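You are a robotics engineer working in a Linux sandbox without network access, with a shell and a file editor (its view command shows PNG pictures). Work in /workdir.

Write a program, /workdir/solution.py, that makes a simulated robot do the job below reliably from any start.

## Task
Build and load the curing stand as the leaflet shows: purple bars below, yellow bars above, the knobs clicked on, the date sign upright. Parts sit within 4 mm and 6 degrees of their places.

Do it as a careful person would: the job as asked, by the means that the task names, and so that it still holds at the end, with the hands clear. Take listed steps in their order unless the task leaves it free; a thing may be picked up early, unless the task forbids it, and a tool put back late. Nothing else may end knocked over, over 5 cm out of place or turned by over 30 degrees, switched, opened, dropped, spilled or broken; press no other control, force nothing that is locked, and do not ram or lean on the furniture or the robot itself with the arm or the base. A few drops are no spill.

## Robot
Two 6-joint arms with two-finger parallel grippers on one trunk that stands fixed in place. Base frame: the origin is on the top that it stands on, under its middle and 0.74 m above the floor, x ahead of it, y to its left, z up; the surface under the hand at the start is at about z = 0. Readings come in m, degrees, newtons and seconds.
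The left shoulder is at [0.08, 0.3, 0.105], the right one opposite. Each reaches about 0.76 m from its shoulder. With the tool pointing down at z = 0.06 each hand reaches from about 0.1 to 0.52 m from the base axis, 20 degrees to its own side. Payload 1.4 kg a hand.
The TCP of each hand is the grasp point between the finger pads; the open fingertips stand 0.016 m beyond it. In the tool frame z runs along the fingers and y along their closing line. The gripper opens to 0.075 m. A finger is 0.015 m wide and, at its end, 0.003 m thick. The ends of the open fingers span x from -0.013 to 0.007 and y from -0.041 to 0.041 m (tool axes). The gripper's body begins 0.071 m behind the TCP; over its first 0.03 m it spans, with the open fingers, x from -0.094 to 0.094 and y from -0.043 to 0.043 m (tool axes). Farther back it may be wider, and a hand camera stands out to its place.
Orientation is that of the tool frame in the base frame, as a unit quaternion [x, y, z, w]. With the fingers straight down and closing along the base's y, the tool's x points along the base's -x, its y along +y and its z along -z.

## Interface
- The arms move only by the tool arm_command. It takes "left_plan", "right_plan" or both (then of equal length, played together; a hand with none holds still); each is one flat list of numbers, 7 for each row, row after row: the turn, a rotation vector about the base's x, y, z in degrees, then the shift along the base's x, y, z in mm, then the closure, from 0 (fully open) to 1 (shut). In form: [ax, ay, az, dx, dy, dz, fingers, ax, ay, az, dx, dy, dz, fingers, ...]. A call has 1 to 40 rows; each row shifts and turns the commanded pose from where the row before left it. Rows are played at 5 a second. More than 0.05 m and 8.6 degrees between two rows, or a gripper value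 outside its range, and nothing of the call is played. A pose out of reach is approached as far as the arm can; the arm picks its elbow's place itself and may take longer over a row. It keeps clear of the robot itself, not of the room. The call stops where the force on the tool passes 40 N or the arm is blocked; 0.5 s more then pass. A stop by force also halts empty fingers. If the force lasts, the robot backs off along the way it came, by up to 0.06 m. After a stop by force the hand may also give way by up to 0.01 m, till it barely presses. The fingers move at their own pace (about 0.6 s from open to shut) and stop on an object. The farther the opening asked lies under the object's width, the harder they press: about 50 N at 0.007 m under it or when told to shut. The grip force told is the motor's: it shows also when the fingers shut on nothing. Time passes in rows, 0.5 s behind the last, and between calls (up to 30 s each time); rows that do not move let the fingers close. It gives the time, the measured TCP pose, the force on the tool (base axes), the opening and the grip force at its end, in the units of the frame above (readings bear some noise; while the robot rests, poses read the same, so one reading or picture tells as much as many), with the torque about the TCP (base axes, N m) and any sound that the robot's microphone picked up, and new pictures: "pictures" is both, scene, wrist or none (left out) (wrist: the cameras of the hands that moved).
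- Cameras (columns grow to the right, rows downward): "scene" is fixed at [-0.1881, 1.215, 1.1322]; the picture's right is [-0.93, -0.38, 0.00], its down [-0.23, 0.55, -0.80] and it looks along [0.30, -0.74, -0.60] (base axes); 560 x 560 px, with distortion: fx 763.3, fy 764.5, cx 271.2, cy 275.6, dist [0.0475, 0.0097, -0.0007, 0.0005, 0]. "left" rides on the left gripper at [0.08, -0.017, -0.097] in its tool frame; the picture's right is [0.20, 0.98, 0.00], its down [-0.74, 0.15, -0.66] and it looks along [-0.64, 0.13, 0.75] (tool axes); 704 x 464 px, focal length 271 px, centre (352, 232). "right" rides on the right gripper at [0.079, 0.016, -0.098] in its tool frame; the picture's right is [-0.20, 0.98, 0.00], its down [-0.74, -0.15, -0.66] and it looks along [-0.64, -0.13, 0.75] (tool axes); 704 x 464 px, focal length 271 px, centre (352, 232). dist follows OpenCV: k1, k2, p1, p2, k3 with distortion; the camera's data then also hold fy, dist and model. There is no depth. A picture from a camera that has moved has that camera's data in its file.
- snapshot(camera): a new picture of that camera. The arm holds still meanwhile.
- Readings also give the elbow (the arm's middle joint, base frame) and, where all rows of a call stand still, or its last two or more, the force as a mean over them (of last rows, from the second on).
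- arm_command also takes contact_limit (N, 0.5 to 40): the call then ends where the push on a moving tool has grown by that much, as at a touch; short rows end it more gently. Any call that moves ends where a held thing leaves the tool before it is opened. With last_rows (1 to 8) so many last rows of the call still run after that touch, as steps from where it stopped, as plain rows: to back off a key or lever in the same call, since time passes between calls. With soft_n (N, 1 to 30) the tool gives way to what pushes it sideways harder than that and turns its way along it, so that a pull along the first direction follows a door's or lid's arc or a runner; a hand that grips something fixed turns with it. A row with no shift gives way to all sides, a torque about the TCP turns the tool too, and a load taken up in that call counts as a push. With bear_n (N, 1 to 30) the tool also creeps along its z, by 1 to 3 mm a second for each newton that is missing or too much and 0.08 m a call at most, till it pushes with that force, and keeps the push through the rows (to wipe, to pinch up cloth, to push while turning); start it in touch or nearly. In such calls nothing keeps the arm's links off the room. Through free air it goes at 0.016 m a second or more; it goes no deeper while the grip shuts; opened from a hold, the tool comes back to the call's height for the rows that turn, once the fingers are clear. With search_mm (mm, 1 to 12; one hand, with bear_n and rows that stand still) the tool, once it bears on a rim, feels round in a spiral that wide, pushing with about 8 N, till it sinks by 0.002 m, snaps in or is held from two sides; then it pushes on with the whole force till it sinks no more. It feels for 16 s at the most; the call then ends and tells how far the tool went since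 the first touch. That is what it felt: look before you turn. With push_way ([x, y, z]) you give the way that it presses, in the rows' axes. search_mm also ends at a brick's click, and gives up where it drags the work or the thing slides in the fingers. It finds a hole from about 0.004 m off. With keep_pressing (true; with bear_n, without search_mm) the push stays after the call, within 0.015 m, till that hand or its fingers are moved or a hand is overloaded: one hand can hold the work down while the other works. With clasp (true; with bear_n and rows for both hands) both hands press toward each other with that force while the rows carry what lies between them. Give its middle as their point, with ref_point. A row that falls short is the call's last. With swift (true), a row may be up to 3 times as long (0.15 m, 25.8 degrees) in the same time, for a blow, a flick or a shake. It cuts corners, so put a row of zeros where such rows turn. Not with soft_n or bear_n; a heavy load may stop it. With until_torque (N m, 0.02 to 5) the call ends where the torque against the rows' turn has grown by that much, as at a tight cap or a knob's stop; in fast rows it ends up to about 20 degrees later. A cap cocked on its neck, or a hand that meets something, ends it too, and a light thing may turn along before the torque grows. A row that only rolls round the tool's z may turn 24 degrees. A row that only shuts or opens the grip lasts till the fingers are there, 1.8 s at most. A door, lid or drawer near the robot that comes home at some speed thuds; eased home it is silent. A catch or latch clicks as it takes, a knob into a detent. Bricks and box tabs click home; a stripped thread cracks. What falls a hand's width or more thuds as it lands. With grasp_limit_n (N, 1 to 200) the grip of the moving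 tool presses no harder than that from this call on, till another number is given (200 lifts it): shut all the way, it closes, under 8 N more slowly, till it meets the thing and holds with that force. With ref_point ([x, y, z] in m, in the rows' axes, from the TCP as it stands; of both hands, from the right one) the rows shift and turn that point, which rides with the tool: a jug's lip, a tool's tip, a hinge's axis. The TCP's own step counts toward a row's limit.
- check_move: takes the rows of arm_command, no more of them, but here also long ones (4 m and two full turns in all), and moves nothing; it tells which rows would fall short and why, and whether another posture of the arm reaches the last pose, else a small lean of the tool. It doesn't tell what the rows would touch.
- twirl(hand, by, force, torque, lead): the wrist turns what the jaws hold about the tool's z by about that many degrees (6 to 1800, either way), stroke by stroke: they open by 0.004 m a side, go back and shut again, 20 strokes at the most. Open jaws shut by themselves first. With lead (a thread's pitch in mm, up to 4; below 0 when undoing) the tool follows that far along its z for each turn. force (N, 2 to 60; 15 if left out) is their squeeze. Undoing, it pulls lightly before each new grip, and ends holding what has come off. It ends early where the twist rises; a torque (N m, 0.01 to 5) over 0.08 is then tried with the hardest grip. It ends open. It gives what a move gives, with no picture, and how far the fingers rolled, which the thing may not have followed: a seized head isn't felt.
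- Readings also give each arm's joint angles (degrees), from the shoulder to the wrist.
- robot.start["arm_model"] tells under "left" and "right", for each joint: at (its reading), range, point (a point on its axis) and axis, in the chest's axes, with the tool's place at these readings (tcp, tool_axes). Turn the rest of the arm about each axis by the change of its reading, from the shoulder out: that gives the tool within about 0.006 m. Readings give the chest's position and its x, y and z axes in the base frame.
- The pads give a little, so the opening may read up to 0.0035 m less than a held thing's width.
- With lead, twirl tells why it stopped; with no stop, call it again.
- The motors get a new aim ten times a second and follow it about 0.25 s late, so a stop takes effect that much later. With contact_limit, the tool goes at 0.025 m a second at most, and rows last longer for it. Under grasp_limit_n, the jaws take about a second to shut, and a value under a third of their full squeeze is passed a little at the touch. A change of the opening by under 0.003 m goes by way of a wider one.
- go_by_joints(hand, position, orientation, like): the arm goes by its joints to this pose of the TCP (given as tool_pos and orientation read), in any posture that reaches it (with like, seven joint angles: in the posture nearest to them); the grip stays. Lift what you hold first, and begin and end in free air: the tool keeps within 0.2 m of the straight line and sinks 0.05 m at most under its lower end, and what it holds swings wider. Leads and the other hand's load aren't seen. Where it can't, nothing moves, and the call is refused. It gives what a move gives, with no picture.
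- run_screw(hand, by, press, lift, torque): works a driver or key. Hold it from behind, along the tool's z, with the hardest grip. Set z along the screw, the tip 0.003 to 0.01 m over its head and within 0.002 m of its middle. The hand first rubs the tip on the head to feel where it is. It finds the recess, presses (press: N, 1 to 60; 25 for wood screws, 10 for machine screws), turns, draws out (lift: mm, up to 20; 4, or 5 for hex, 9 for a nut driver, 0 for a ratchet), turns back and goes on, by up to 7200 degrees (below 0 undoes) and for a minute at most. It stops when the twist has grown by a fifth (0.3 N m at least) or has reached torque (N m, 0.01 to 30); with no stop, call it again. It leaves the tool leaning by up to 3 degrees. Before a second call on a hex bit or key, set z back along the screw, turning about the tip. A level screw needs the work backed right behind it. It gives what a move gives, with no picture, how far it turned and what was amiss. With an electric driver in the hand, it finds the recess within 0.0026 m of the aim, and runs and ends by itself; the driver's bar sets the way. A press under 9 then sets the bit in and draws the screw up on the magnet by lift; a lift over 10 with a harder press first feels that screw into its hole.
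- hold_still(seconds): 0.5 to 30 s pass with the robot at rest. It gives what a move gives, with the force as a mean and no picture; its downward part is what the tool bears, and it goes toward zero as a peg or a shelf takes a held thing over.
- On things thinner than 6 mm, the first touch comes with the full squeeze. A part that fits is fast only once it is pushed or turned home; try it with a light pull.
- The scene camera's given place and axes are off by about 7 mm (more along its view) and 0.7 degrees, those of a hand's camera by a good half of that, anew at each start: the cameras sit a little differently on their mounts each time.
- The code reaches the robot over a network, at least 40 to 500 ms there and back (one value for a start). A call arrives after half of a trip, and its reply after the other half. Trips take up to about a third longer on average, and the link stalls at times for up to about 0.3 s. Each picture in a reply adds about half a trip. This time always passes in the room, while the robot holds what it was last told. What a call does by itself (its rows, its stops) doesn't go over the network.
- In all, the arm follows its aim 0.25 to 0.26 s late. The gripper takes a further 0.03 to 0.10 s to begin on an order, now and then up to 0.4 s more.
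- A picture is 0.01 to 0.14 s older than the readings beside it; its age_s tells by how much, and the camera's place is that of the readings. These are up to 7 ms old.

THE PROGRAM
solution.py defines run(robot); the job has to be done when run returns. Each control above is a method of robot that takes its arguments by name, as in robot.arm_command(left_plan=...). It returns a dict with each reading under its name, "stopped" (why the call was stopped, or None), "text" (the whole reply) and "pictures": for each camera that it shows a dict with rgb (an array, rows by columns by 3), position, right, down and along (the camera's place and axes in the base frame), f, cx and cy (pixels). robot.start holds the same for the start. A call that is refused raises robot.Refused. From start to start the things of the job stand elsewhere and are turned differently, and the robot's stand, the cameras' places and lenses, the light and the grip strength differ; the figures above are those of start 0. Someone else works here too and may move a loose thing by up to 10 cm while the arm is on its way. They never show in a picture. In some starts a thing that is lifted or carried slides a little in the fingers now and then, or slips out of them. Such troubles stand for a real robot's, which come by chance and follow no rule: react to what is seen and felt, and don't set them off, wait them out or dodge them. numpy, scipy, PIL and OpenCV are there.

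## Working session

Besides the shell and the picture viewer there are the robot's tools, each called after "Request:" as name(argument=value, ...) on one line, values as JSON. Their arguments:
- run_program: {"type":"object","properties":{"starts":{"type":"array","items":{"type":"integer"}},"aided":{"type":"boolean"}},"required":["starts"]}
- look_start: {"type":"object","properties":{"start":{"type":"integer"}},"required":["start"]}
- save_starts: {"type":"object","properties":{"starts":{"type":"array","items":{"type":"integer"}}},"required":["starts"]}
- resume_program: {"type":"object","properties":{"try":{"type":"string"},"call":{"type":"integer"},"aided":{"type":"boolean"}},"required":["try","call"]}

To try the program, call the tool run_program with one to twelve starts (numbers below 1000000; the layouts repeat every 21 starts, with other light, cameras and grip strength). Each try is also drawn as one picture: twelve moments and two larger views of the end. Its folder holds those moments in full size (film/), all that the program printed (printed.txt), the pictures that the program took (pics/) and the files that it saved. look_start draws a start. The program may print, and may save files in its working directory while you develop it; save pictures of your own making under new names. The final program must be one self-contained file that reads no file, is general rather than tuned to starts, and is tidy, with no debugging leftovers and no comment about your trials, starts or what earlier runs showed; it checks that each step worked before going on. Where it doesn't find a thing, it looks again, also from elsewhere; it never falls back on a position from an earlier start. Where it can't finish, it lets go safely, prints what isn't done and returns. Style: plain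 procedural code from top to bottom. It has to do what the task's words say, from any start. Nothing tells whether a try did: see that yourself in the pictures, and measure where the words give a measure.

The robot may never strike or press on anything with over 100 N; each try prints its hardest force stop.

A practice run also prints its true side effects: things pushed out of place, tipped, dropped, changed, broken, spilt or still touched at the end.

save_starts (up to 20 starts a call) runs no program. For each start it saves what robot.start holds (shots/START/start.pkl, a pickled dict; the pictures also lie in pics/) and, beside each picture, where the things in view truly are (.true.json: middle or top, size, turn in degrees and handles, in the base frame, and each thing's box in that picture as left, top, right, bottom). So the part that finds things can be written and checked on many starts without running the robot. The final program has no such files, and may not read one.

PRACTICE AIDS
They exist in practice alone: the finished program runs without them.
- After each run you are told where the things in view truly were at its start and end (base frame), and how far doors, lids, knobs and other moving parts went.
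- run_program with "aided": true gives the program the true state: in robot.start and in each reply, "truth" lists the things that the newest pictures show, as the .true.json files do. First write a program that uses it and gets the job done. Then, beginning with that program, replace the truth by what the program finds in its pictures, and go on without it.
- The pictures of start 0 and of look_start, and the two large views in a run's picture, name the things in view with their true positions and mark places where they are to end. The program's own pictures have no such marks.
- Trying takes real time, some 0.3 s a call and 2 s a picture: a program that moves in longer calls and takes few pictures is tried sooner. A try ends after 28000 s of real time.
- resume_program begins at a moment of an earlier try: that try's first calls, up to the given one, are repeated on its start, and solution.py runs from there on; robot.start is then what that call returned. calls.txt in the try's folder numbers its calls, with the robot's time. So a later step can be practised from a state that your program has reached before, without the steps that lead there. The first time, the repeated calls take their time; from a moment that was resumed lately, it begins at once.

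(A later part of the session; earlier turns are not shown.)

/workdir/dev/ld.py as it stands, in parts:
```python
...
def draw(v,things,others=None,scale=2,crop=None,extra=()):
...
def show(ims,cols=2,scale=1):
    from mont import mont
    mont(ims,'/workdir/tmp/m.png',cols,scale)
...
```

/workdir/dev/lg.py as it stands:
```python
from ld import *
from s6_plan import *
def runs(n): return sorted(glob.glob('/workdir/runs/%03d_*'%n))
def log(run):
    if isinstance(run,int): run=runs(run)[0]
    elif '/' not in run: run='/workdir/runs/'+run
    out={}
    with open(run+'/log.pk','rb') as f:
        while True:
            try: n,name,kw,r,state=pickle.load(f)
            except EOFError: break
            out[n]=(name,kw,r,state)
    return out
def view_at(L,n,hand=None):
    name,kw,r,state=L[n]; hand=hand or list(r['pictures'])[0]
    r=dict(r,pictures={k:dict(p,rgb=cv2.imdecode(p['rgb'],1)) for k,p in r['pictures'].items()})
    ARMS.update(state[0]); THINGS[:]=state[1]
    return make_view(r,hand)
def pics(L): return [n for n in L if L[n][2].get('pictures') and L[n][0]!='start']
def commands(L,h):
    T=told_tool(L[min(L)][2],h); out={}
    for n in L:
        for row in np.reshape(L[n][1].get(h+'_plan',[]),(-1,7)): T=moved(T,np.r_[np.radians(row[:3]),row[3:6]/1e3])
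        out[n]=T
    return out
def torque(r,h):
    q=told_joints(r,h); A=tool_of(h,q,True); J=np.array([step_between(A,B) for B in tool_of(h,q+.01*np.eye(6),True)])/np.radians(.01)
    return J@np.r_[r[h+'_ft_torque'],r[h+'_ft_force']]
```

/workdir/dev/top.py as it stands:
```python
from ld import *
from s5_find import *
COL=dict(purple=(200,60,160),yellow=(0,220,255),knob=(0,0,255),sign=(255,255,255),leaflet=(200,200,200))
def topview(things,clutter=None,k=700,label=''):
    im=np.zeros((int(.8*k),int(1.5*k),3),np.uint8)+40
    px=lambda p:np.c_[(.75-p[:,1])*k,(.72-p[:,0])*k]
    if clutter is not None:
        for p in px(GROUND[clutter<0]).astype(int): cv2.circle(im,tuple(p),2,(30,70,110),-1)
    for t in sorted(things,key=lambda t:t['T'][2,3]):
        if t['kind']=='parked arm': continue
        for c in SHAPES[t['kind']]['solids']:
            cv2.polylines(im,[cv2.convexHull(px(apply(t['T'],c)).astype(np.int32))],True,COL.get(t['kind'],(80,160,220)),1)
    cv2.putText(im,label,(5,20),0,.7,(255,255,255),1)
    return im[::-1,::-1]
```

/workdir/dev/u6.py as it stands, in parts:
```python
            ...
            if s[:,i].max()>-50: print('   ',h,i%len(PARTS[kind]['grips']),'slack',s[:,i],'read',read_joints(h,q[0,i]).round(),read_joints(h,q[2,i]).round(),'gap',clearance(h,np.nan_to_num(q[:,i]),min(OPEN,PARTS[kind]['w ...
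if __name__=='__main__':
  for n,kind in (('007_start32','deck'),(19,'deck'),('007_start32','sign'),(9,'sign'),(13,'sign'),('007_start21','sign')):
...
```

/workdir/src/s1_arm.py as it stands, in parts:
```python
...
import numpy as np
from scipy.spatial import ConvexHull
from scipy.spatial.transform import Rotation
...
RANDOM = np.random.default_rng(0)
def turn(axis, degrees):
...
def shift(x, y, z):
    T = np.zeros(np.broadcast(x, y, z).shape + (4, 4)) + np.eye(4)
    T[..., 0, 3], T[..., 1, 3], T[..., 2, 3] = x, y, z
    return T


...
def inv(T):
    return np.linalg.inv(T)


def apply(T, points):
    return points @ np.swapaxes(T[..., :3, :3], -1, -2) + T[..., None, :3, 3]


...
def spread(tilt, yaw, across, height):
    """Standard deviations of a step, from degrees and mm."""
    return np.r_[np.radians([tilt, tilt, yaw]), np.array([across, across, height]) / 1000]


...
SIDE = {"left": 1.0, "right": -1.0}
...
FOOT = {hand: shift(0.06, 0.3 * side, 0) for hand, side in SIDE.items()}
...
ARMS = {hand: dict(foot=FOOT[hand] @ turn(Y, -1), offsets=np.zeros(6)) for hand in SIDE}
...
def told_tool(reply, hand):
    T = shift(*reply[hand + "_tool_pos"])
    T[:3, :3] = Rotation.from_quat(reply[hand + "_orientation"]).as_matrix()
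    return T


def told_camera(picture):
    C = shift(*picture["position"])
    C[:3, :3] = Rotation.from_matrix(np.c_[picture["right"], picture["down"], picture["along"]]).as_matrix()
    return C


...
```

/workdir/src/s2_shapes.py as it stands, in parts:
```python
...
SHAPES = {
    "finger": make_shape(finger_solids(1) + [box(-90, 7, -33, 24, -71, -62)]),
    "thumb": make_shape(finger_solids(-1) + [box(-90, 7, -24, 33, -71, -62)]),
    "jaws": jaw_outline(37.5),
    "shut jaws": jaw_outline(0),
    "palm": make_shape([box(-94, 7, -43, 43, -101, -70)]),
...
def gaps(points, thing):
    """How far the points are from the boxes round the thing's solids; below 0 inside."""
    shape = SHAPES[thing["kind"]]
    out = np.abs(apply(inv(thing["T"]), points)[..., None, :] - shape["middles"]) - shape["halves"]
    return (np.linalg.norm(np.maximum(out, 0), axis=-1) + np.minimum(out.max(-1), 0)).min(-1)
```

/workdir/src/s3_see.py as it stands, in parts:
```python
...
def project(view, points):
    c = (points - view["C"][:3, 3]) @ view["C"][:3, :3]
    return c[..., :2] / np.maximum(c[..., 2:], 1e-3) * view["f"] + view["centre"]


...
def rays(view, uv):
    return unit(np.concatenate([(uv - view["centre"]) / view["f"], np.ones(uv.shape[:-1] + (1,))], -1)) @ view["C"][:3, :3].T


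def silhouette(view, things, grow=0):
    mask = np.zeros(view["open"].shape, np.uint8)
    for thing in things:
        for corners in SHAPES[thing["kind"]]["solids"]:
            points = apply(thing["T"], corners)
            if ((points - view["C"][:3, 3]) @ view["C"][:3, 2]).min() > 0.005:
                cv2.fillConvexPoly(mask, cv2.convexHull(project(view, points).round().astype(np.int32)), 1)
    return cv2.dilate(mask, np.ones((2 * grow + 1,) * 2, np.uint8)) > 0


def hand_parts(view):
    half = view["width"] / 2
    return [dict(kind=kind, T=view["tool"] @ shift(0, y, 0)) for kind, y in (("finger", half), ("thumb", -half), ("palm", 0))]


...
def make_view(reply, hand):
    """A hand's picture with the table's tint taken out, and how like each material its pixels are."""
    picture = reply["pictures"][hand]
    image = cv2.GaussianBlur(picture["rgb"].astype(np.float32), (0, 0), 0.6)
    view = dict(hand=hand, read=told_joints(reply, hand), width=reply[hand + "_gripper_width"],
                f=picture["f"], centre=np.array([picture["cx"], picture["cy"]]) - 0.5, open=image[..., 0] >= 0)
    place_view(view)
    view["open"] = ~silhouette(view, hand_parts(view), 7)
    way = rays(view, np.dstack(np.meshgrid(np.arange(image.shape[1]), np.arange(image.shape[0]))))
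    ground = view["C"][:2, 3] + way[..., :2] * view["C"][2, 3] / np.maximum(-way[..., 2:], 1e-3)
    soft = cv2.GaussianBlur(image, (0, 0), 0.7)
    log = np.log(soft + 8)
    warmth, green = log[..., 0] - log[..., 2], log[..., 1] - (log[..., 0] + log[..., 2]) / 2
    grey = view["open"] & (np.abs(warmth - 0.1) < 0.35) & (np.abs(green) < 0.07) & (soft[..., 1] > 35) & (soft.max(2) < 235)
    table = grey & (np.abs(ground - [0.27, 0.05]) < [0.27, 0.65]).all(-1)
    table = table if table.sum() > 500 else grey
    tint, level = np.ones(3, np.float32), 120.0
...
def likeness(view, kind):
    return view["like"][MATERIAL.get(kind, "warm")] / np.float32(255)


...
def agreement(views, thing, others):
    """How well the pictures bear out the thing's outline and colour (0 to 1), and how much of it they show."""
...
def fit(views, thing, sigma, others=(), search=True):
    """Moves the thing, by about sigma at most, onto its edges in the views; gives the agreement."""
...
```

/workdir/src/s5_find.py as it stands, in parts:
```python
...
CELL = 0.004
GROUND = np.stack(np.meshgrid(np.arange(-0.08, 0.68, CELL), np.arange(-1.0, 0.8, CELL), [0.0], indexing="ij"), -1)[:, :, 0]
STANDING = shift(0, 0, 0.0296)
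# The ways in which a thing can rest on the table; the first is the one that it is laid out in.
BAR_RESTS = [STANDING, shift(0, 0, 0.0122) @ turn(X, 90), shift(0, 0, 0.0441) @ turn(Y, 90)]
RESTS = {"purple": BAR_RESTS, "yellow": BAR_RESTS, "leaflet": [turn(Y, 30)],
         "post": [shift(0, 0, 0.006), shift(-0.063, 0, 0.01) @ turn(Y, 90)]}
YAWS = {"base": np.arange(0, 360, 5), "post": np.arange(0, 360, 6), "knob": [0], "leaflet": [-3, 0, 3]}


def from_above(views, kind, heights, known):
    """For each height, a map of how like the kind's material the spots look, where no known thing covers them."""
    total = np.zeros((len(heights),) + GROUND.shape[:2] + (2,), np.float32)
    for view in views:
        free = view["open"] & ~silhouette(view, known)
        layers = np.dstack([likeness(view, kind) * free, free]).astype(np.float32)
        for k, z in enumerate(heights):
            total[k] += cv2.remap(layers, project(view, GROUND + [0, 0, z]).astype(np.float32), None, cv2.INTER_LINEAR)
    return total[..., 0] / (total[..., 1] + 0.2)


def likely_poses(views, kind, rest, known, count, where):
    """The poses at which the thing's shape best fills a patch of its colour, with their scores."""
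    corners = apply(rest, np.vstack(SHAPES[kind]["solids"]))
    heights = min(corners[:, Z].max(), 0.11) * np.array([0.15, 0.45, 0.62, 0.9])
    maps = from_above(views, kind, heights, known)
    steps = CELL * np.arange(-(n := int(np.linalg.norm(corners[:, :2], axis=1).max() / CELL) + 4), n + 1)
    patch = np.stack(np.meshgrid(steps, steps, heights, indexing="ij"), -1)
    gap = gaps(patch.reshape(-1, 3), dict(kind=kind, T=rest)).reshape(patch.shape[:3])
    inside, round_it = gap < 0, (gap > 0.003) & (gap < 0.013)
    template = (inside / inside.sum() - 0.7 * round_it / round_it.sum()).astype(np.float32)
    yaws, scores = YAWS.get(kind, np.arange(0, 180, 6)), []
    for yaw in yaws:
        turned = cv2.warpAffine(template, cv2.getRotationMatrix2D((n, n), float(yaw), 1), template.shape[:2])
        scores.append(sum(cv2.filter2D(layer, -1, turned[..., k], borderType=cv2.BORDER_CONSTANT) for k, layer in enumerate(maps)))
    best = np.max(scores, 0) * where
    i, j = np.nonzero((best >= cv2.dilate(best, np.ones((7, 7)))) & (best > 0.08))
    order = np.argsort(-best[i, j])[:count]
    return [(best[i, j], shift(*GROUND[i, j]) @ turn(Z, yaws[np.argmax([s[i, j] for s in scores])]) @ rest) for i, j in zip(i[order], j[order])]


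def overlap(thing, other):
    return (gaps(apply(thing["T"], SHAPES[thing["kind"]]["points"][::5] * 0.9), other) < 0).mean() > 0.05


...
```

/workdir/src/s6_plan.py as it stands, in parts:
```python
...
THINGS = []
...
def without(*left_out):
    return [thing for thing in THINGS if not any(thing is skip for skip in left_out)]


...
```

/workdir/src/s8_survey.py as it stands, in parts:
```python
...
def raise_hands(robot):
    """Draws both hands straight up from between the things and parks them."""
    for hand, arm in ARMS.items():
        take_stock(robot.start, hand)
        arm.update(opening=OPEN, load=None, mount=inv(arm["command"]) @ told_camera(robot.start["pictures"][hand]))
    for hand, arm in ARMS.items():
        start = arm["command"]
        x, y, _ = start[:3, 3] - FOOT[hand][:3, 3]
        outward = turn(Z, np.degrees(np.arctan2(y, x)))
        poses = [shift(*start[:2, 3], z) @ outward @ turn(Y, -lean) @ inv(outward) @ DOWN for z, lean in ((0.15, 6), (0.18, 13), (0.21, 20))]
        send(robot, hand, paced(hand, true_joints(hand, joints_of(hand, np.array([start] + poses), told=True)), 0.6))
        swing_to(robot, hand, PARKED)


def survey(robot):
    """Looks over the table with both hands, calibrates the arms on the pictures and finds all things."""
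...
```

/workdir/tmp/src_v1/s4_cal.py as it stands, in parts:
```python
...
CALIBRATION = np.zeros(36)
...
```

View /workdir/tmp/m.png

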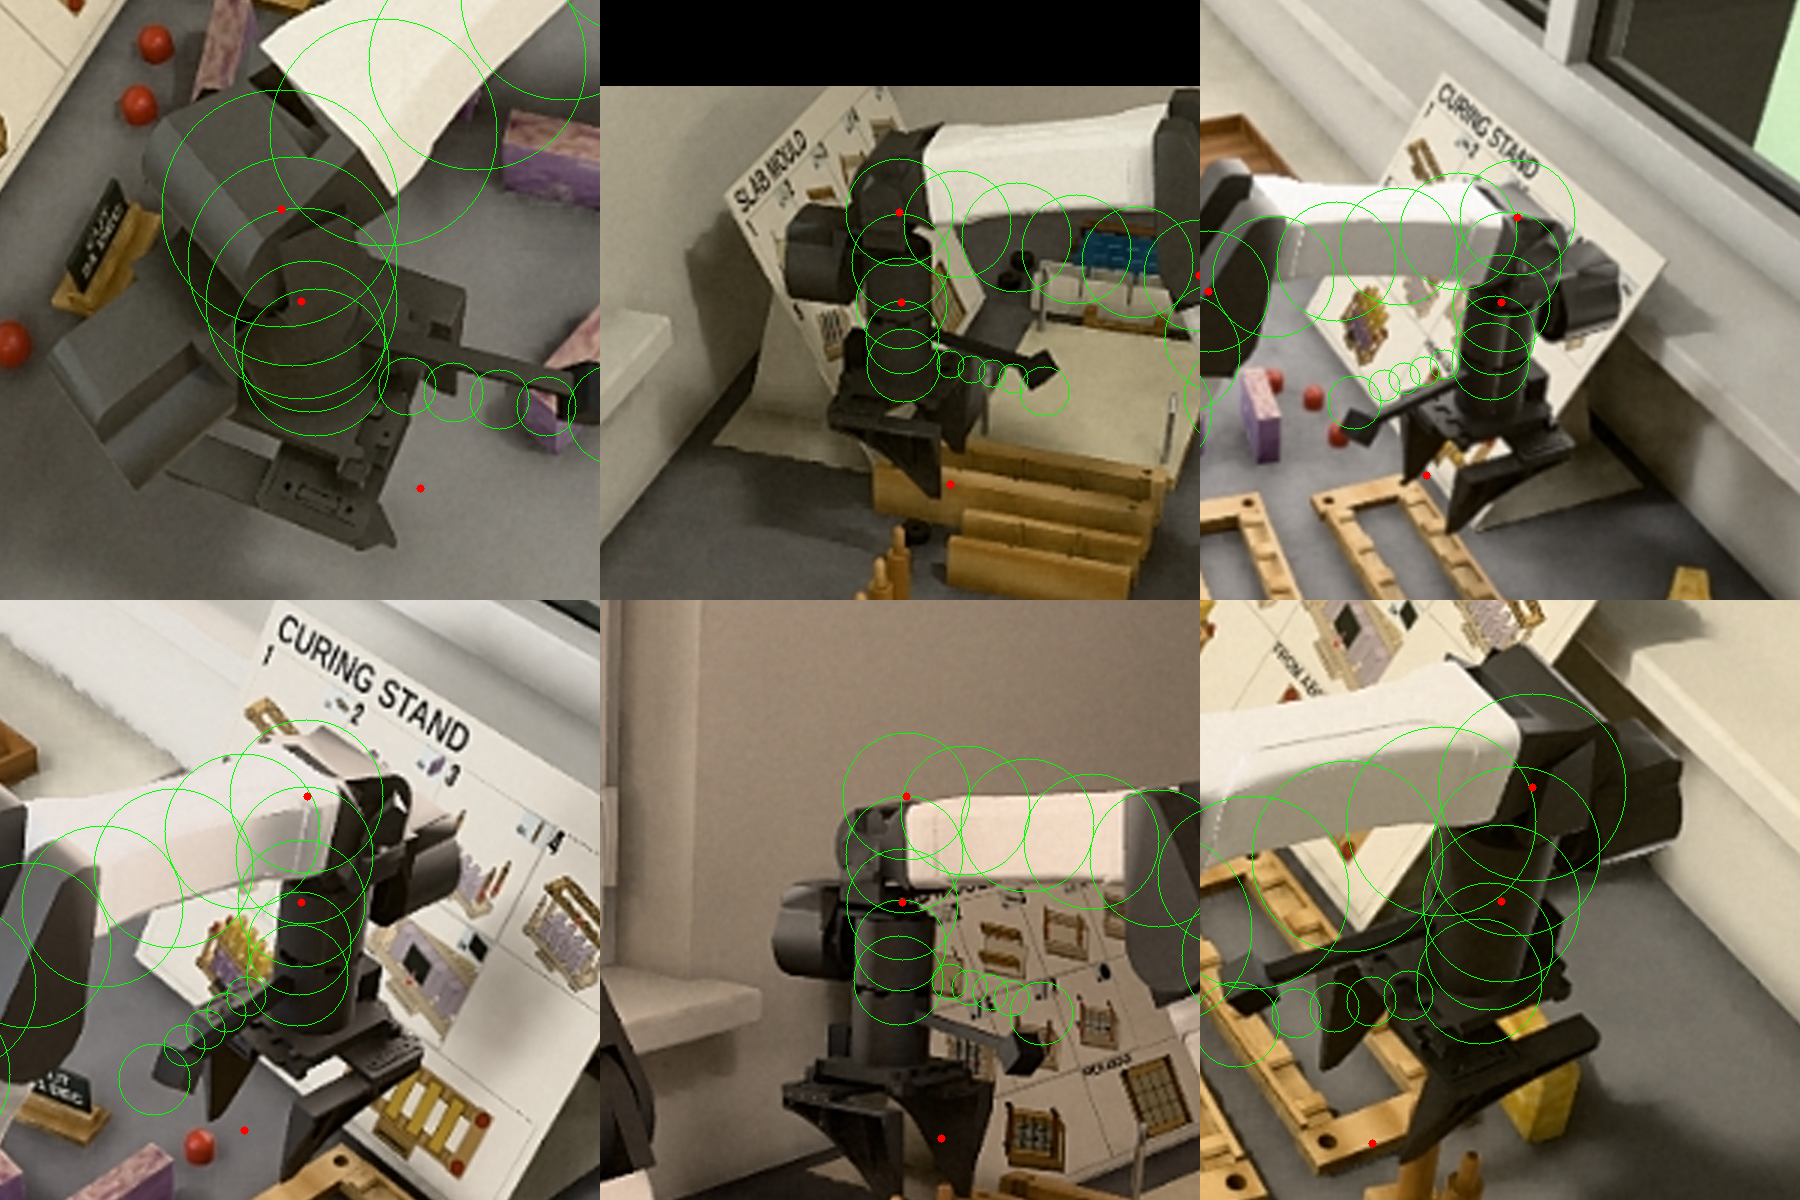

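```bash
cd /workdir/dev; head -12 ../runs/015_start51/printed.txt | cut -c1-200; cat > sv.py <<'E'
from lg import *
import s8_survey as S, s4_cal
from s8_survey import *
import time
S.dbg=print
def survey_views(run):
    L=log(run); r0=L[0][2]
    CALIBRATION[:]=0
    for hand in SIDE:
        ARMS[hand].clear(); ARMS[hand].update(foot=FOOT[hand]@turn(1,-1),offsets=np.zeros(6),mount=inv(told_tool(r0,hand))@told_camera(r0['pictures'][hand]))
    R=[L[n][2] for n in pics(L)[:16]]
    return L,[dict(r,pictures={k:dict(p,rgb=cv2.imdecode(p['rgb'],1)) for k,p in r['pictures'].items()}) for r in R]
def replay(run):
    L,R=survey_views(run); it=iter(R); V=[]
    S.swing_to=lambda *a: None
    def look(robot,hand): V.append(make_view(next(it),hand)); return V[-1]
    S.look=look; S.survey(None); return L,V
if __name__=='__main__':
    f0=S.find
    def find(views,kind,*a,**k):
        out=f0(views,kind,*a,**k); print(kind,[(t['T'][:2,3].round(3),round(np.degrees(np.arctan2(t['T'][1,0],t['T'][0,0]))),round(t['score'],2),round(t['match'],2)) for t in out]); return out
    S.find=find
    t=time.time(); L,V=replay(sys.argv[1]); print(time.time()-t)
    for t in L[0][2]['truth']: print(t['name'],t['centre'],t['yaw'])
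    show([draw(V[k],THINGS,scale=1) for k in (8,11,12,13,14,15)],2)
E
python sv.py 015_start51
```

```text
[46] survey purple 0.85 purple 0.93 purple 0.86 purple 0.89 base 0.56 deck 0.57 full rack 0.82 yellow 0.91 yellow 0.88 yellow 0.70 yellow 0.31 knob 0.95 knob 0.93 knob 0.93 knob 0.84 holder 0.74
[88]   stand 0.57 0.88 [-125.88    8.52    0.01]
[88]   gone deck [ 345.29 -936.7    -0.  ] 0.45 1588
[88]   found deck [ 446.55 -223.43    0.01] [ 0. -0.  1.] 0.83 5075
[88]   found yellow [ 609.64 -398.83   29.6 ] [0. 0. 1.] 0.92 609
[88] purple right grip 5 place 3 13.8 [0.29 0.12]
[93]   target open 75 0.86 125 [-0.32  0.29 -0.05] [-0.19 -0.2   0.46] doubt [0.18 0.19 0.17]
[93]   others 
[97]   settle 2 [ 0.18 -0.62  0.95] [-0.07 -0.04 -0.01] droop [ 0.01 -0.28 -0.06  0.29  0.05  0.08] q [63. 29. 87. 31. 97. 14.]
[98]   shut 0.0244 [-0.   -0.48 -1.08]
[99]   ease 0.0 0.0 [-2.3  -5.25 -7.99] [-1.46  0.68 -0.08] F [-0.6 -0.9 -1.7] 
[102]   load 0.70 97 [0.88 0.36 2.73] [ 0.23 -1.98 -0.24] doubt [0.07 0.07 0.17] TRUE bar [ 325. -281.   85.] yaw -178.0 tilt 0
leaflet [(array([0.53, 0.  ]), 0, np.float32(0.27), np.float64(0.43)), (array([ 0.5, -0.8]), 3, np.float32(0.14), np.float64(0.28))]
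purple [(array([0.29, 0.12]), 49, np.float32(0.55), np.float64(0.7)), (array([ 0.15, -0.15]), 77, np.float32(0.54), np.float64(0.57)), (array([ 0.26, -0.03]), 10, np.float32(0.49), np.float64(0.65)), (array([0.27, 0.02]), 0, np.float32(0.48), np.float64(0.59))]
base [(array([ 0.45, -0.22]), 90, np.float32(0.48), np.float64(0.71))]
deck [(array([ 0.34, -0.94]), -1, np.float32(0.44), np.float64(0.59))]
full rack [(array([ 0.4 , -0.54]), 90, np.float32(0.46), np.float64(0.75))]
yellow [(array([ 0.17, -0.48]), 18, np.float32(0.45), np.float64(0.77)), (array([ 0.23, -0.58]), 83, np.float32(0.4), np.float64(0.85)), (array([ 0.58, -0.27]), 168, np.float32(0.42), np.float64(0.6)), (array([0.58, 0.09]), 59, np.float32(0.29), np.float64(0.65))]
knob [(array([ 0.13, -0.01]), -1, np.float32(0.81), np.float64(0.92)), (array([0.18, 0.24]), 2, np.float32(0.78), np.float64(0.9)), (array([0.11, 0.13]), 0, np.float32(0.78), np.float64(0.81)), (array([ 0.41, -0.01]), -1, np.float32(0.71), np.float64(0.63))]
holder [(array([0.47, 0.01]), 104, np.float32(0.67), np.float64(0.65))]
survey purple 0.85 purple 0.93 purple 0.86 purple 0.89 base 0.56 deck 0.57 full rack 0.82 yellow 0.91 yellow 0.88 yellow 0.70 yellow 0.31 knob 0.95 knob 0.93 knob 0.93 knob 0.84 holder 0.74
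42.15113973617554
curing stand base [0.312, -0.211, 0.013] -88.0
slatted deck [0.455, -0.22, 0.009] -90.0
corner post [0.405, -0.457, 0.069] -89.0
corner post [0.406, -0.557, 0.069] -90.0
corner post [0.406, -0.607, 0.069] -90.0
new lavender soap bar [0.272, -0.027, 0.03] 9.0
new lavender soap bar [0.273, 0.022, 0.03] 0.0
new lavender soap bar [0.161, -0.155, 0.03] 78.0
new lavender soap bar [0.302, 0.124, 0.03] -131.0
new calendula soap bar [0.618, -0.394, 0.03] 85.0
new calendula soap bar [0.59, -0.273, 0.03] 168.0
new calendula soap bar [0.183, -0.478, 0.03] -163.0
new calendula soap bar [0.241, -0.577, 0.03] -96.0
date sign [0.479, 0.016, 0.031] -76.0
post knob [0.415, -0.007, 0.011] 9.0
post knob [0.121, 0.128, 0.011] -8.0
```

View /workdir/tmp/m.png

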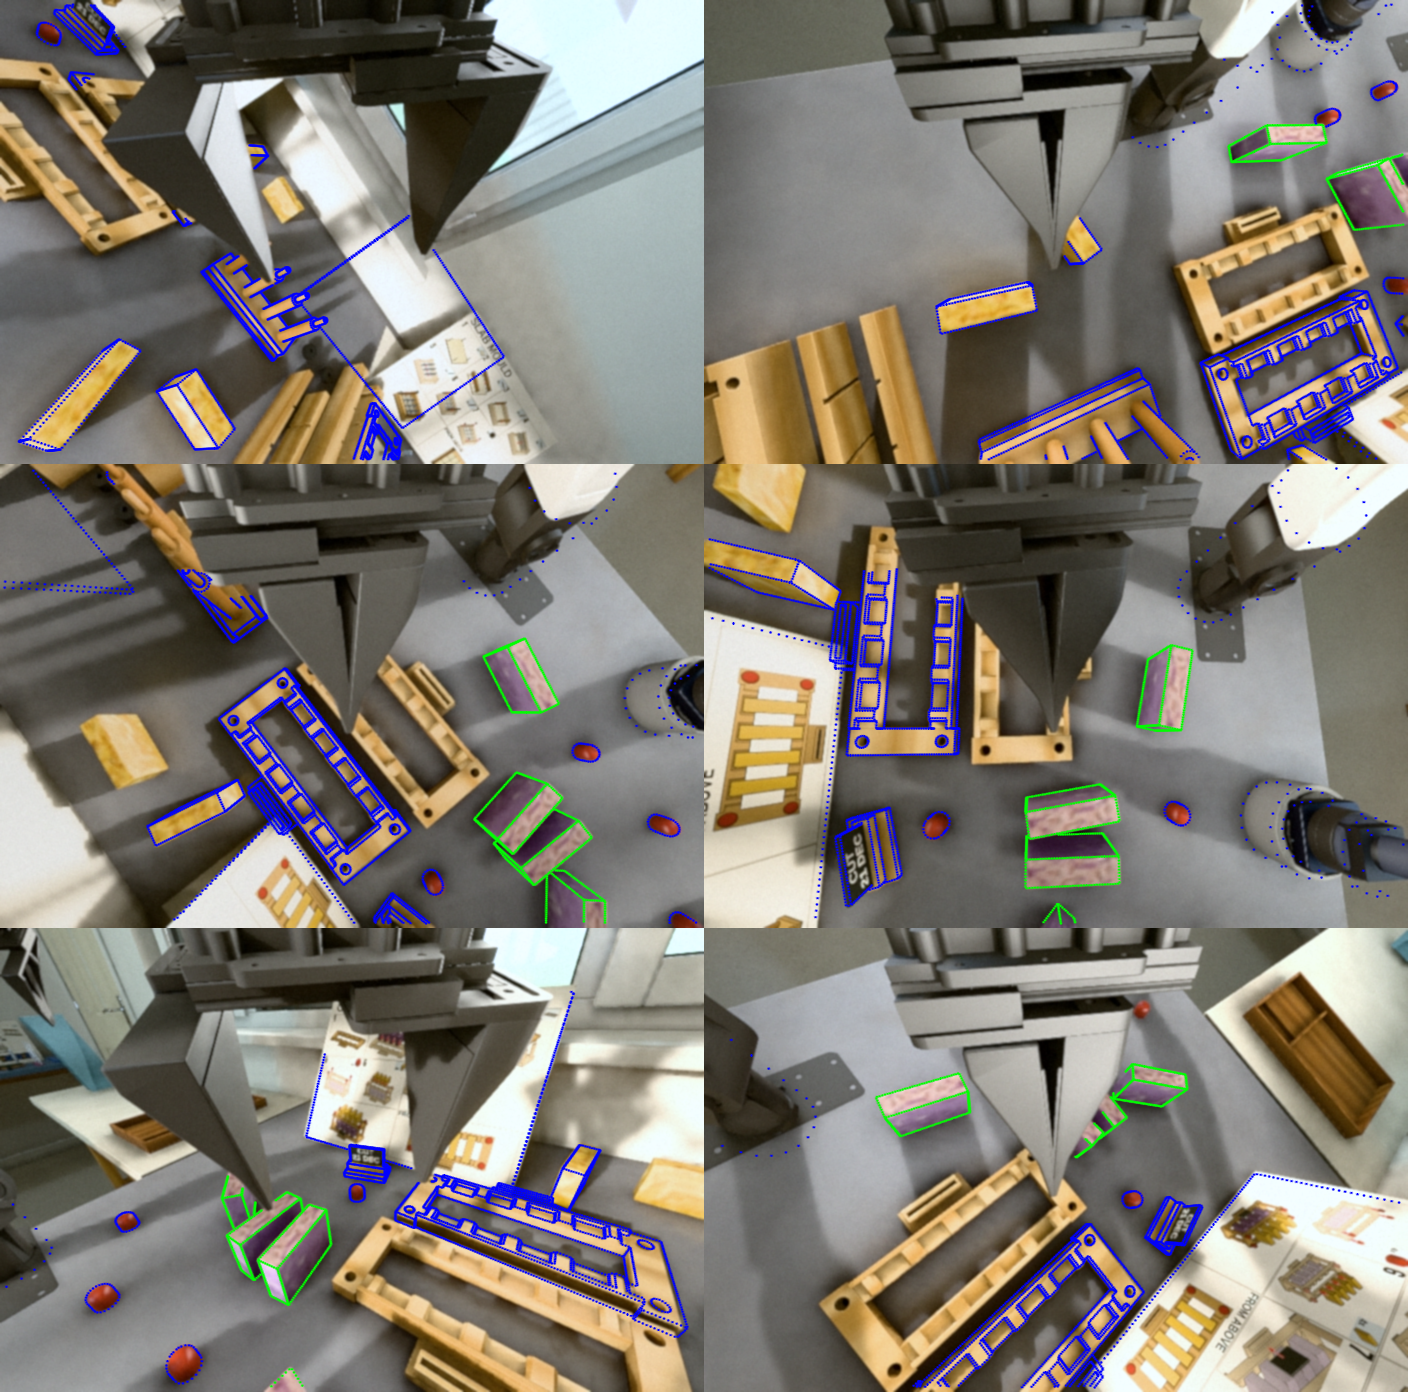

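```bash
cd /workdir/runs; for s in 43 44 45 51 55 60; do echo "== $s"; grep -E "others \S" 015_start$s/printed.txt | cut -c1-120 | tr '\n' ';' | sed 's/   others//g'; echo; tail -c 40 015_start$s/printed.txt; done; cd ../dev; /usr/bin/time -v python sv.py 015_start44 2>&1 | grep -E "Maximum res|Elapsed"; free -m
```

```text
== 43

                 real 4674 s, cpu 155 s
== 44

                  real 2174 s, cpu 76 s
== 45

                  real 3061 s, cpu 90 s
== 51
[315] yellow 0.49/88;
                 real 3656 s, cpu 143 s
== 55
[185] sign 0.53/32;[236] rack 0.49/223;
                 real 3725 s, cpu 409 s
== 60
[183] rack 0.46/239;[205] rack 0.47/252;[341] holder 0.59/108;
                  real 2663 s, cpu 81 s
               total        used        free      shared  buff/cache   available
Mem:            3984         330        3688          13         178        3654
Swap:              0           0           0
```

```bash
cd /workdir/runs; for s in 43 44 45 51 55 60; do echo "== $s"; grep -E "  check" 015_start$s/printed.txt | sed -E 's/doubt \[[^]]*\] TRUE//' | awk '{printf "%s/%s ", $3,$4} END {print ""}'; grep -E "  target" 015_start$s/printed.txt | awk '{printf "%s/%s ", $5,$6} END {print ""}';  grep -E "  load" 015_start$s/printed.txt | awk '{printf "%s ", $3} END {print ""}'; done; cat ../dev/scenes.py ../dev/t_j.py
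```

```text
== 43
0.94/109 0.52/110 0.78/109 0.97/119 0.88/123 0.80/122 0.89/122 0.85/111 0.95/579 0.82/25 0.84/20 0.81/25 0.93/35 0.62/109 0.76/109 
0.98/134 0.89/120 0.94/134 0.97/134 0.95/112 0.88/112 0.93/114 0.92/112 0.96/112 0.92/567 0.94/34 0.94/32 0.86/34 0.93/38 0.97/108 0.97/134 0.92/134 0.96/106 0.91/111 0.94/108 0.90/103 0.95/87 0.86/88 
0.80 0.82 0.72 0.70 0.88 0.84 0.94 0.92 0.83 0.83 0.93 0.89 0.65 0.71 0.64 0.68 0.69 0.62 0.63 0.65 0.65 0.67 0.70 0.83 0.89 0.86 0.90 0.81 0.92 0.93 0.92 0.92 0.91 0.81 0.75 0.71 0.88 0.80 0.86 0.83 0.92 0.90 0.95 0.97 
== 44
0.94/131 0.98/117 0.92/111 0.94/112 0.92/123 0.96/117 0.96/118 0.97/107 0.94/545 0.87/25 0.86/25 0.86/34 0.91/20 0.94/108 0.97/109 0.98/109 0.89/91 0.94/43 
0.93/134 0.98/134 0.88/134 0.90/134 0.96/112 0.96/112 0.91/111 0.96/96 0.96/538 0.94/34 0.94/34 0.94/34 0.94/32 0.98/114 0.98/114 0.98/134 0.95/87 0.92/51 
0.94 0.82 0.90 0.89 0.90 0.87 0.95 0.94 0.90 0.94 0.95 0.93 0.90 0.94 0.79 0.82 0.92 0.90 0.69 0.69 0.80 0.79 0.89 0.91 0.75 0.81 0.76 0.76 0.76 0.80 0.84 0.85 0.93 0.93 0.94 0.96 
== 45
0.98/128 0.98/119 0.97/116 0.82/121 0.93/123 0.92/123 0.94/123 0.92/121 0.93/541 0.93/25 0.79/25 0.77/27 0.81/36 0.88/106 0.52/82 0.88/109 0.89/88 0.83/40 
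0.98/134 0.97/134 0.92/134 0.89/134 0.98/112 0.95/112 0.90/112 0.97/112 0.92/528 0.94/34 0.94/34 0.94/36 0.83/36 0.98/118 0.95/93 0.95/91 0.94/111 0.95/80 0.94/93 0.93/51 
0.86 0.93 0.82 0.86 0.83 0.83 0.96 0.94 0.89 0.86 0.86 0.86 0.89 0.89 0.91 0.88 0.94 0.89 0.89 0.91 0.91 0.89 0.88 0.84 0.88 0.74 0.89 0.88 0.77 0.78 0.89 0.91 0.77 0.77 0.92 0.91 0.81 0.84 0.93 0.89 
== 51
0.95/117 0.94/124 0.92/123 0.89/117 0.94/122 0.93/123 0.91/112 0.91/123 0.89/538 0.87/25 0.92/22 0.77/36 0.91/23 0.60/123 0.93/124 0.46/99 0.45/90 
0.86/125 0.92/134 0.91/134 0.95/134 0.96/112 0.88/111 0.92/110 0.93/113 0.91/532 0.87/34 0.92/32 0.95/36 0.94/32 0.94/32 0.84/134 0.95/130 0.90/134 0.84/93 0.88/134 0.89/116 0.89/134 0.76/49 
0.70 0.81 0.79 0.89 0.85 0.86 0.90 0.93 0.87 0.81 0.88 0.86 0.83 0.87 0.78 0.82 0.80 0.84 0.87 0.83 0.73 0.76 0.72 0.66 0.61 0.66 0.73 0.83 0.69 0.69 0.67 0.67 0.72 0.75 0.82 0.91 0.82 0.94 0.88 0.89 0.83 0.92 0.88 
== 55
0.97/112 0.98/118 0.94/127 0.51/98 0.93/122 0.90/122 0.94/114 0.97/114 0.90/511 0.87/25 0.87/25 0.83/25 0.90/25 0.92/114 0.56/103 0.76/118 0.49/90 
0.88/134 0.95/134 0.94/119 0.81/134 0.66/134 0.91/134 0.95/112 0.92/122 0.95/112 0.79/112 0.80/110 0.93/524 0.94/34 0.88/34 0.94/34 0.89/34 0.98/128 0.96/108 0.95/124 0.96/98 
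0.79 0.83 0.83 0.80 0.93 0.93 0.96 0.90 0.90 0.62 0.92 0.88 0.94 0.90 0.95 0.91 0.94 0.90 0.93 0.92 0.90 0.85 0.91 0.91 0.92 0.94 0.65 0.67 0.78 0.78 0.55 0.62 0.46 0.51 0.73 0.76 0.92 0.89 0.73 0.76 0.84 0.86 
== 60
0.94/127 0.97/127 0.90/113 0.97/128 0.89/123 0.87/122 0.77/121 0.94/100 0.92/573 0.87/25 0.87/24 0.81/25 0.69/26 0.96/118 0.96/116 0.93/108 0.92/110 0.92/47 
0.95/134 0.92/134 0.88/134 0.90/134 0.89/134 0.98/112 0.90/112 0.91/109 0.97/108 0.86/567 0.94/34 0.94/34 0.93/34 0.94/36 0.97/124 0.98/134 0.97/134 0.97/117 0.94/51 
0.85 0.80 0.82 0.78 0.84 0.68 0.96 0.94 0.73 0.84 0.88 0.85 0.91 0.77 0.77 0.78 0.81 0.79 0.74 0.65 0.86 0.87 0.91 0.90 0.90 0.90 0.91 0.88 0.77 0.88 0.87 0.89 0.93 0.91 0.90 0.89 0.94 0.88 0.90 0.92 0.93 0.91 
from top import *
from s6_plan import *
import json
def truth_scene(n):
    out={}
    for f in glob.glob(f'/workdir/shots/{n}/pics/*.true.json'):
        for t in json.load(open(f))['things']:
            k=KIND[t['name']]; c=t['centre']; z={'purple':.0296,'yellow':.0296,'post':.006,'sign':.008}.get(k,0)
            out[(k,round(c[0],2),round(c[1],2))]=dict(kind=k,T=shift(c[0],c[1],z)@turn(2,t['yaw'])@shift(0,0.0145*(k=='base'),0))
    A=list(out.values()); of=lambda k:[t for t in A if t['kind']==k]
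    for s in of('sign'): A.append(dict(kind='holder',T=s['T']@shift(0,0,-.008)))
    P=of('post')
    if len(P)==4:
        c=np.mean([t['T'][:3,3] for t in P],0); d=P[0]['T'][:3,3]-P[1]['T'][:3,3]; A.append(dict(kind='rack',T=shift(c[0],c[1],0)@turn(Z,np.degrees(np.arctan2(d[1],d[0])))))
    d=of('deck')[0]['T']; A.append(dict(kind='leaflet',T=shift(d[0,3]+.072,d[1,3]+.2,0)@turn(Y,30)))
    return A+[dict(kind='trunk',T=np.eye(4))]+[dict(kind='pedestal',T=FOOT[h]) for h in SIDE]
def set_scene(n):
    if isinstance(n,str): load_cal(n); A,C=pickle.load(open(f'../runs/{n}/scene.pkl','rb'))
    else:
        A,C=truth_scene(n),1
        for h in SIDE: ARMS[h].update(foot=FOOT[h]@turn(Y,-1),offsets=np.zeros(6))
    for t in A:
        if t['kind']=='sign' and t['T'][0,1]<0: t['T']=t['T']@turn(Z,180)
    THINGS[:]=A; CLUTTER[:]=C
from scenes import *
import time,sys
MOUNT=shift(0.08,0,-0.097)
for n in (SURV+[6,7,9,10]+list(range(12,20)))[int(sys.argv[1])::2]:
    set_scene(n); t0=time.time(); msg=[]
    for h in SIDE: ARMS[h].setdefault('mount',MOUNT)
    for kind in PARTS:
        sc=[]
        for _ in range(8):
            if not free_places(kind): break
            try: m=plan_move(kind,0)
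            except RuntimeError as e:
                loose=[t for t in THINGS if t['kind']==kind and 'place' not in t]; p=free_places(kind)[0]
                if loose: sc.append('X%s'%loose[0]['T'][:2,3]); loose[0].update(T=place_pose(kind,p),place=p)
                else: THINGS.append(dict(kind=kind,T=place_pose(kind,p),place=p))
                continue
            if m['place'] is None: sc.append('relay%s%.0f'%(m['thing']['T'][:2,3],m['rating'])); m['thing']['T']=m['put']@inv(PARTS[kind]['grips'][m['grip']])
            else:
                if m['rating']<11 or kind in('sign','deck'): sc.append('%s%d:%.1f'%(m['hand'][0],m['grip'],m['rating']))
                m['thing'].update(T=place_pose(kind,m['place']),place=m['place'])
        if sc: msg.append(kind+' '+' '.join(sc))
    print(n,the('base')['T'][:2,3],'%.0fs'%(time.time()-t0),'; '.join(msg),flush=True)
```

```bash
cd /workdir; cp -r src tmp/src_015
python - <<'E'
import re
p='/workdir/src/s3_see.py'; s=open(p).read()
old=s[s.index('def silhouette('):s.index('def hand_parts(')]
new='''def depth_map(view, things):
    """How far along each pixel's ray the nearest of the things lies."""
    depth = np.full(view["open"].shape, np.inf, np.float32)
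    for thing in things:
        shape, inside = SHAPES[thing["kind"]], dict(view, C=inv(thing["T"]) @ view["C"])
        for corners, faces in zip(shape["solids"], shape["planes"]):
            if apply(inv(inside["C"]), corners)[:, Z].min() > 0.005:
                outline = cv2.convexHull(project(inside, corners).round().astype(np.int32))
                v, u = np.nonzero(cv2.fillConvexPoly(np.zeros(depth.shape, np.uint8), outline, 1))
                rate = rays(inside, np.c_[u, v]) @ faces[:, :3].T
                entry = np.where(rate < 0, faces @ inside["C"][:, 3] / np.maximum(-rate, 0.02), 0)
                depth[v, u] = np.minimum(depth[v, u], entry.max(1))
    return depth


'''
s=s.replace(old,new)
s=s.replace('''    view["open"] = ~silhouette(view, hand_parts(view), 7)
''','''    view["open"] = cv2.erode(depth_map(view, hand_parts(view)), np.ones((15, 15))) > 1
''')
open(p,'w').write(s)

p='/workdir/src/s5_find.py'; s=open(p).read()
old=s[s.index('BAR_RESTS ='):s.index('def likely_poses(')]
new='''BAR_RESTS = [STANDING, shift(0, 0, 0.0122) @ turn(X, 90), shift(0, 0, 0.0441) @ turn(Y, 90)]
RESTS = {"purple": BAR_RESTS, "yellow": BAR_RESTS, "leaflet": [turn(Y, 30)], "post": [shift(-0.063, 0, 0.01) @ turn(Y, 90)],
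         "knob": [np.eye(4), shift(-0.011, 0, 0.0115) @ turn(Y, 90), shift(0, 0, 0.0227) @ turn(Y, 180)]}
YAWS = {"base": np.arange(0, 360, 5), "post": np.arange(0, 360, 6), "knob": np.arange(0, 360, 30), "leaflet": [-3, 0, 3]}
COLOURED = ("purple", "yellow", "knob")


def from_above(views, kind, heights, known):
    """For each height, a map of how like the kind's material the spots look, where no known thing hides or mimics them."""
    total = np.zeros((len(heights),) + GROUND.shape[:2] + (2,), np.float32)
    alike = [thing for thing in known if kind not in COLOURED or thing["kind"] in (kind, "leaflet")]
    for view in views:
        free = view["open"] & np.isinf(depth_map(view, alike))
        sight = np.where(free, depth_map(view, known if kind in COLOURED else []), 0)
        layers = np.dstack([likeness(view, kind), np.minimum(sight, 9)])
        for k, z in enumerate(heights):
            spots = GROUND + [0, 0, z]
            like, reach = cv2.split(cv2.remap(layers, project(view, spots).astype(np.float32), None, cv2.INTER_NEAREST))
            seen = np.linalg.norm(spots - view["C"][:3, 3], axis=-1) < reach
            total[k] += np.dstack([like * seen, seen])
    return total[..., 0] / (total[..., 1] + 0.2)


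def filling(kind, T, spots):
    """Weights that count the spots inside the thing for it, and those close round it against it."""
    gap = gaps(spots.reshape(-1, 3), dict(kind=kind, T=T)).reshape(spots.shape[:-1])
    inside, round_it = gap < 0, (gap > 0.003) & (gap < 0.013)
    return (inside / inside.sum() - 0.7 * round_it / round_it.sum()).astype(np.float32)


'''
s=s.replace(old,new)
old=s[s.index('    patch = np.stack('):s.index('    yaws, scores =')]
s=s.replace(old,'''    template = filling(kind, rest, np.stack(np.meshgrid(steps, steps, heights, indexing="ij"), -1))
''')
new='''def likely_tumbles(views, kind, known):
    """Poses in any attitude, also on top of other things, at which the shape best fills a volume of its colour."""
    volume = np.moveaxis(from_above(views, kind, np.arange(0, 0.23, 1.5 * CELL), known), 0, -1)
    corners = np.vstack(SHAPES[kind]["solids"])
    middle, half = (corners.max(0) + corners.min(0)) / 2, np.ptp(corners, axis=0) / 2
    spots = RANDOM.uniform(-half - 0.013, half + 0.013, (600, 3))
    weights, cell = filling(kind, shift(*-middle), spots), CELL * np.array([1, 1, 1.5])
    smooth = ndimage.gaussian_filter(volume, half.min() / cell) - 0.7 * ndimage.gaussian_filter(volume, half.max() / cell)
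    peaks = np.argwhere((smooth == ndimage.maximum_filter(smooth, 9)) & (smooth > 0.08))
    poses = []
    for peak in sorted(peaks, key=lambda peak: -smooth[tuple(peak)])[:4] * 3:
        best = shift(*(GROUND[0, 0] + peak * cell))[None]
        for scale in (9, 0.5, 0.3, 0.2, 0.1):
            tries = shift(*RANDOM.normal(size=(3, 1000)) * min(scale, 0.5) * half.max() * 0.6)
            tries[:, :3, :3] = Rotation.from_rotvec(scale * RANDOM.normal(size=(1000, 3))).as_matrix()
            tries = np.vstack([best, best[RANDOM.integers(len(best), size=1000)] @ tries])
            cells = np.moveaxis((apply(tries, spots) - GROUND[0, 0]) / cell, -1, 0)
            score = ndimage.map_coordinates(volume, cells, order=0) @ weights
            best = tries[np.argsort(-score)[:8]]
        poses.append((score.max(), best[0] @ shift(*-middle)))
    return poses


def overlap('''
s=s.replace('def overlap(',new)
open(p,'w').write(s)
p='/workdir/src/s1_arm.py'; s=open(p).read()
s=s.replace('from scipy.spatial import ConvexHull','from scipy import ndimage\nfrom scipy.spatial import ConvexHull')
open(p,'w').write(s)
E
cd dev; cat > w1.py <<'E'
from lg import *
import time
def group(L,n):
    P=[k for k in pics(L) if n-50<k<=n]; 
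    V=[view_at(L,k) for k in P]; return P,V
L=log(sys.argv[1]); P,V=group(L,int(sys.argv[2])); V=[v for v in V if v['C'][2,3]>.25 and v['width']<.002]; print(len(V))
for kind in sys.argv[3:]:
  for t in [t for t in THINGS if t['kind']==kind][:3]:
    t0=time.time(); known=without(t); poses=likely_tumbles(V,kind,known); t1=time.time()-t0
    out=[]
    for sc,T in poses:
        c=dict(kind=kind,T=T); m0=fit(V,c,spread(8,8,5,5),known); m=fit(V,c,spread(3,3,2,2),known); d=inv(t['T'])@c['T']
        out.append((m,sc,c['shown'],np.linalg.norm(d[:3,3])*1e3,np.degrees(np.arccos(abs(d[2,2])))))
    print(kind,t.get('place'),t['T'][:3,3],'own %.2f/%d'%agreement(V,t,known),'%.0fs %.0fs'%(t1,time.time()-t0),' | '.join('%.2f s%.2f n%d %.0fmm %.0f°'%o for o in sorted(out)[::-1][:5]),flush=True)
E
grep -n "stand 0" ../runs/015_start51/printed.txt ../runs/015_start43/printed.txt ../runs/015_start55/printed.txt| cut -c1-100; python w1.py 015_start51 597 yellow knob post purple
```

```text
../runs/015_start51/printed.txt:2:[88]   stand 0.57 0.88 [-125.88    8.52    0.01]
../runs/015_start51/printed.txt:363:[597]   stand 0.84 0.84 [ 0.01  1.73 -0.01]
../runs/015_start51/printed.txt:421:[723]   stand 0.82 0.82 [0.55 2.45 0.  ]
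../runs/015_start51/printed.txt:437:[794]   stand 0.84 0.84 [-0.25 -0.05 -0.02]
../runs/015_start43/printed.txt:192:[356]   stand 0.82 0.82 [-1.69  2.05  0.01]
../runs/015_start43/printed.txt:404:[686]   stand 0.84 0.84 [-3.32  0.51  0.01]
../runs/015_start43/printed.txt:446:[796]   stand 0.87 0.87 [-1.28  0.61  0.01]
../runs/015_start43/printed.txt:451:[850]   stand 0.82 0.82 [ 0.08 -0.3   0.  ]
../runs/015_start43/printed.txt:456:[903]   stand 0.86 0.86 [ 0.09 -0.04  0.  ]
../runs/015_start43/printed.txt:461:[954]   stand 0.87 0.87 [0.09 0.42 0.01]
../runs/015_start43/printed.txt:466:[1009]   stand 0.82 0.82 [-0.42  0.2   0.  ]
../runs/015_start55/printed.txt:49:[156]   stand 0.86 0.86 [-0.85 -1.12  0.01]
../runs/015_start55/printed.txt:258:[500]   stand 0.88 0.88 [-0.07 -0.32  0.  ]
13
yellow None [ 0.34 -0.32  0.25] own 0.06/180 5s 6s 0.96 s0.65 n386 291mm 87° | 0.96 s0.65 n386 291mm 87° | 0.96 s0.65 n386 291mm 87° | 0.75 s0.47 n134 370mm 28° | 0.75 s0.46 n134 369mm 28°
yellow None [ 0.23 -0.58  0.03] own 0.94/453 5s 7s 0.96 s0.63 n386 125mm 87° | 0.96 s0.65 n387 125mm 87° | 0.96 s0.64 n387 125mm 88° | 0.69 s0.47 n134 538mm 11° | 0.58 s0.49 n460 22mm 85°
yellow 3 [ 0.32 -0.29  0.15] own 0.65/388 5s 7s 0.96 s0.65 n387 245mm 87° | 0.96 s0.65 n386 246mm 87° | 0.96 s0.65 n387 245mm 87° | 0.78 s0.42 n387 2mm 1° | 0.56 s0.46 n134 334mm 31°
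knob 0 [ 0.36 -0.34  0.12] own 0.37/67 4s 5s 0.85 s0.65 n73 3mm 6° | 0.76 s0.68 n65 18mm 17° | 0.75 s0.66 n64 7mm 27° | 0.27 s0.56 n56 245mm 78° | 0.26 s0.54 n52 245mm 81°
knob 2 [ 0.28 -0.34  0.12] own 0.51/82 4s 4s 0.61 s0.62 n109 9mm 55° | 0.60 s0.61 n97 10mm 60° | 0.59 s0.61 n100 10mm 57°
knob 3 [ 0.27 -0.09  0.12] own 0.69/102 4s 4s 0.86 s0.58 n138 2mm 3° | 0.85 s0.59 n126 2mm 9° | 0.81 s0.58 n138 5mm 33°
post 3 [ 0.27 -0.09  0.01] own 0.80/387 5s 7s 0.57 s0.65 n777 780mm 86° | 0.56 s0.64 n530 880mm 84° | 0.56 s0.64 n779 789mm 87° | 0.55 s0.64 n792 789mm 89° | 0.48 s0.64 n458 379mm 88°
post 0 [ 0.36 -0.34  0.01] own 0.56/118 5s 7s 0.62 s0.67 n542 1065mm 87° | 0.61 s0.67 n763 1024mm 88° | 0.57 s0.67 n526 1038mm 82° | 0.54 s0.62 n316 207mm 84° | 0.54 s0.65 n332 103mm 85°
post 1 [ 0.36 -0.09  0.01] own 0.78/361 5s 7s 0.61 s0.70 n368 391mm 88° | 0.60 s0.72 n535 799mm 88° | 0.58 s0.71 n360 387mm 84° | 0.57 s0.69 n519 781mm 84° | 0.52 s0.71 n792 780mm 90°
purple 3 [ 0.32 -0.29  0.05] own 0.50/247 5s 7s 0.66 s0.52 n135 77mm 81° | 0.48 s0.49 n176 74mm 29° | 0.47 s0.55 n79 128mm 81° | 0.47 s0.59 n174 123mm 72° | 0.44 s0.55 n184 74mm 71°
purple 0 [ 0.31 -0.14  0.05] own 0.61/354 5s 8s 0.42 s0.59 n354 21mm 13° | 0.39 s0.56 n377 20mm 87° | 0.34 s0.63 n137 40mm 87° | 0.32 s0.61 n344 35mm 84° | 0.27 s0.54 n435 32mm 45°
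purple 1 [ 0.32 -0.19  0.05] own 0.70/253 5s 7s 0.65 s0.62 n93 46mm 87° | 0.52 s0.61 n268 27mm 84° | 0.50 s0.61 n373 26mm 89° | 0.49 s0.59 n279 16mm 82° | 0.44 s0.59 n268 30mm 84°
```

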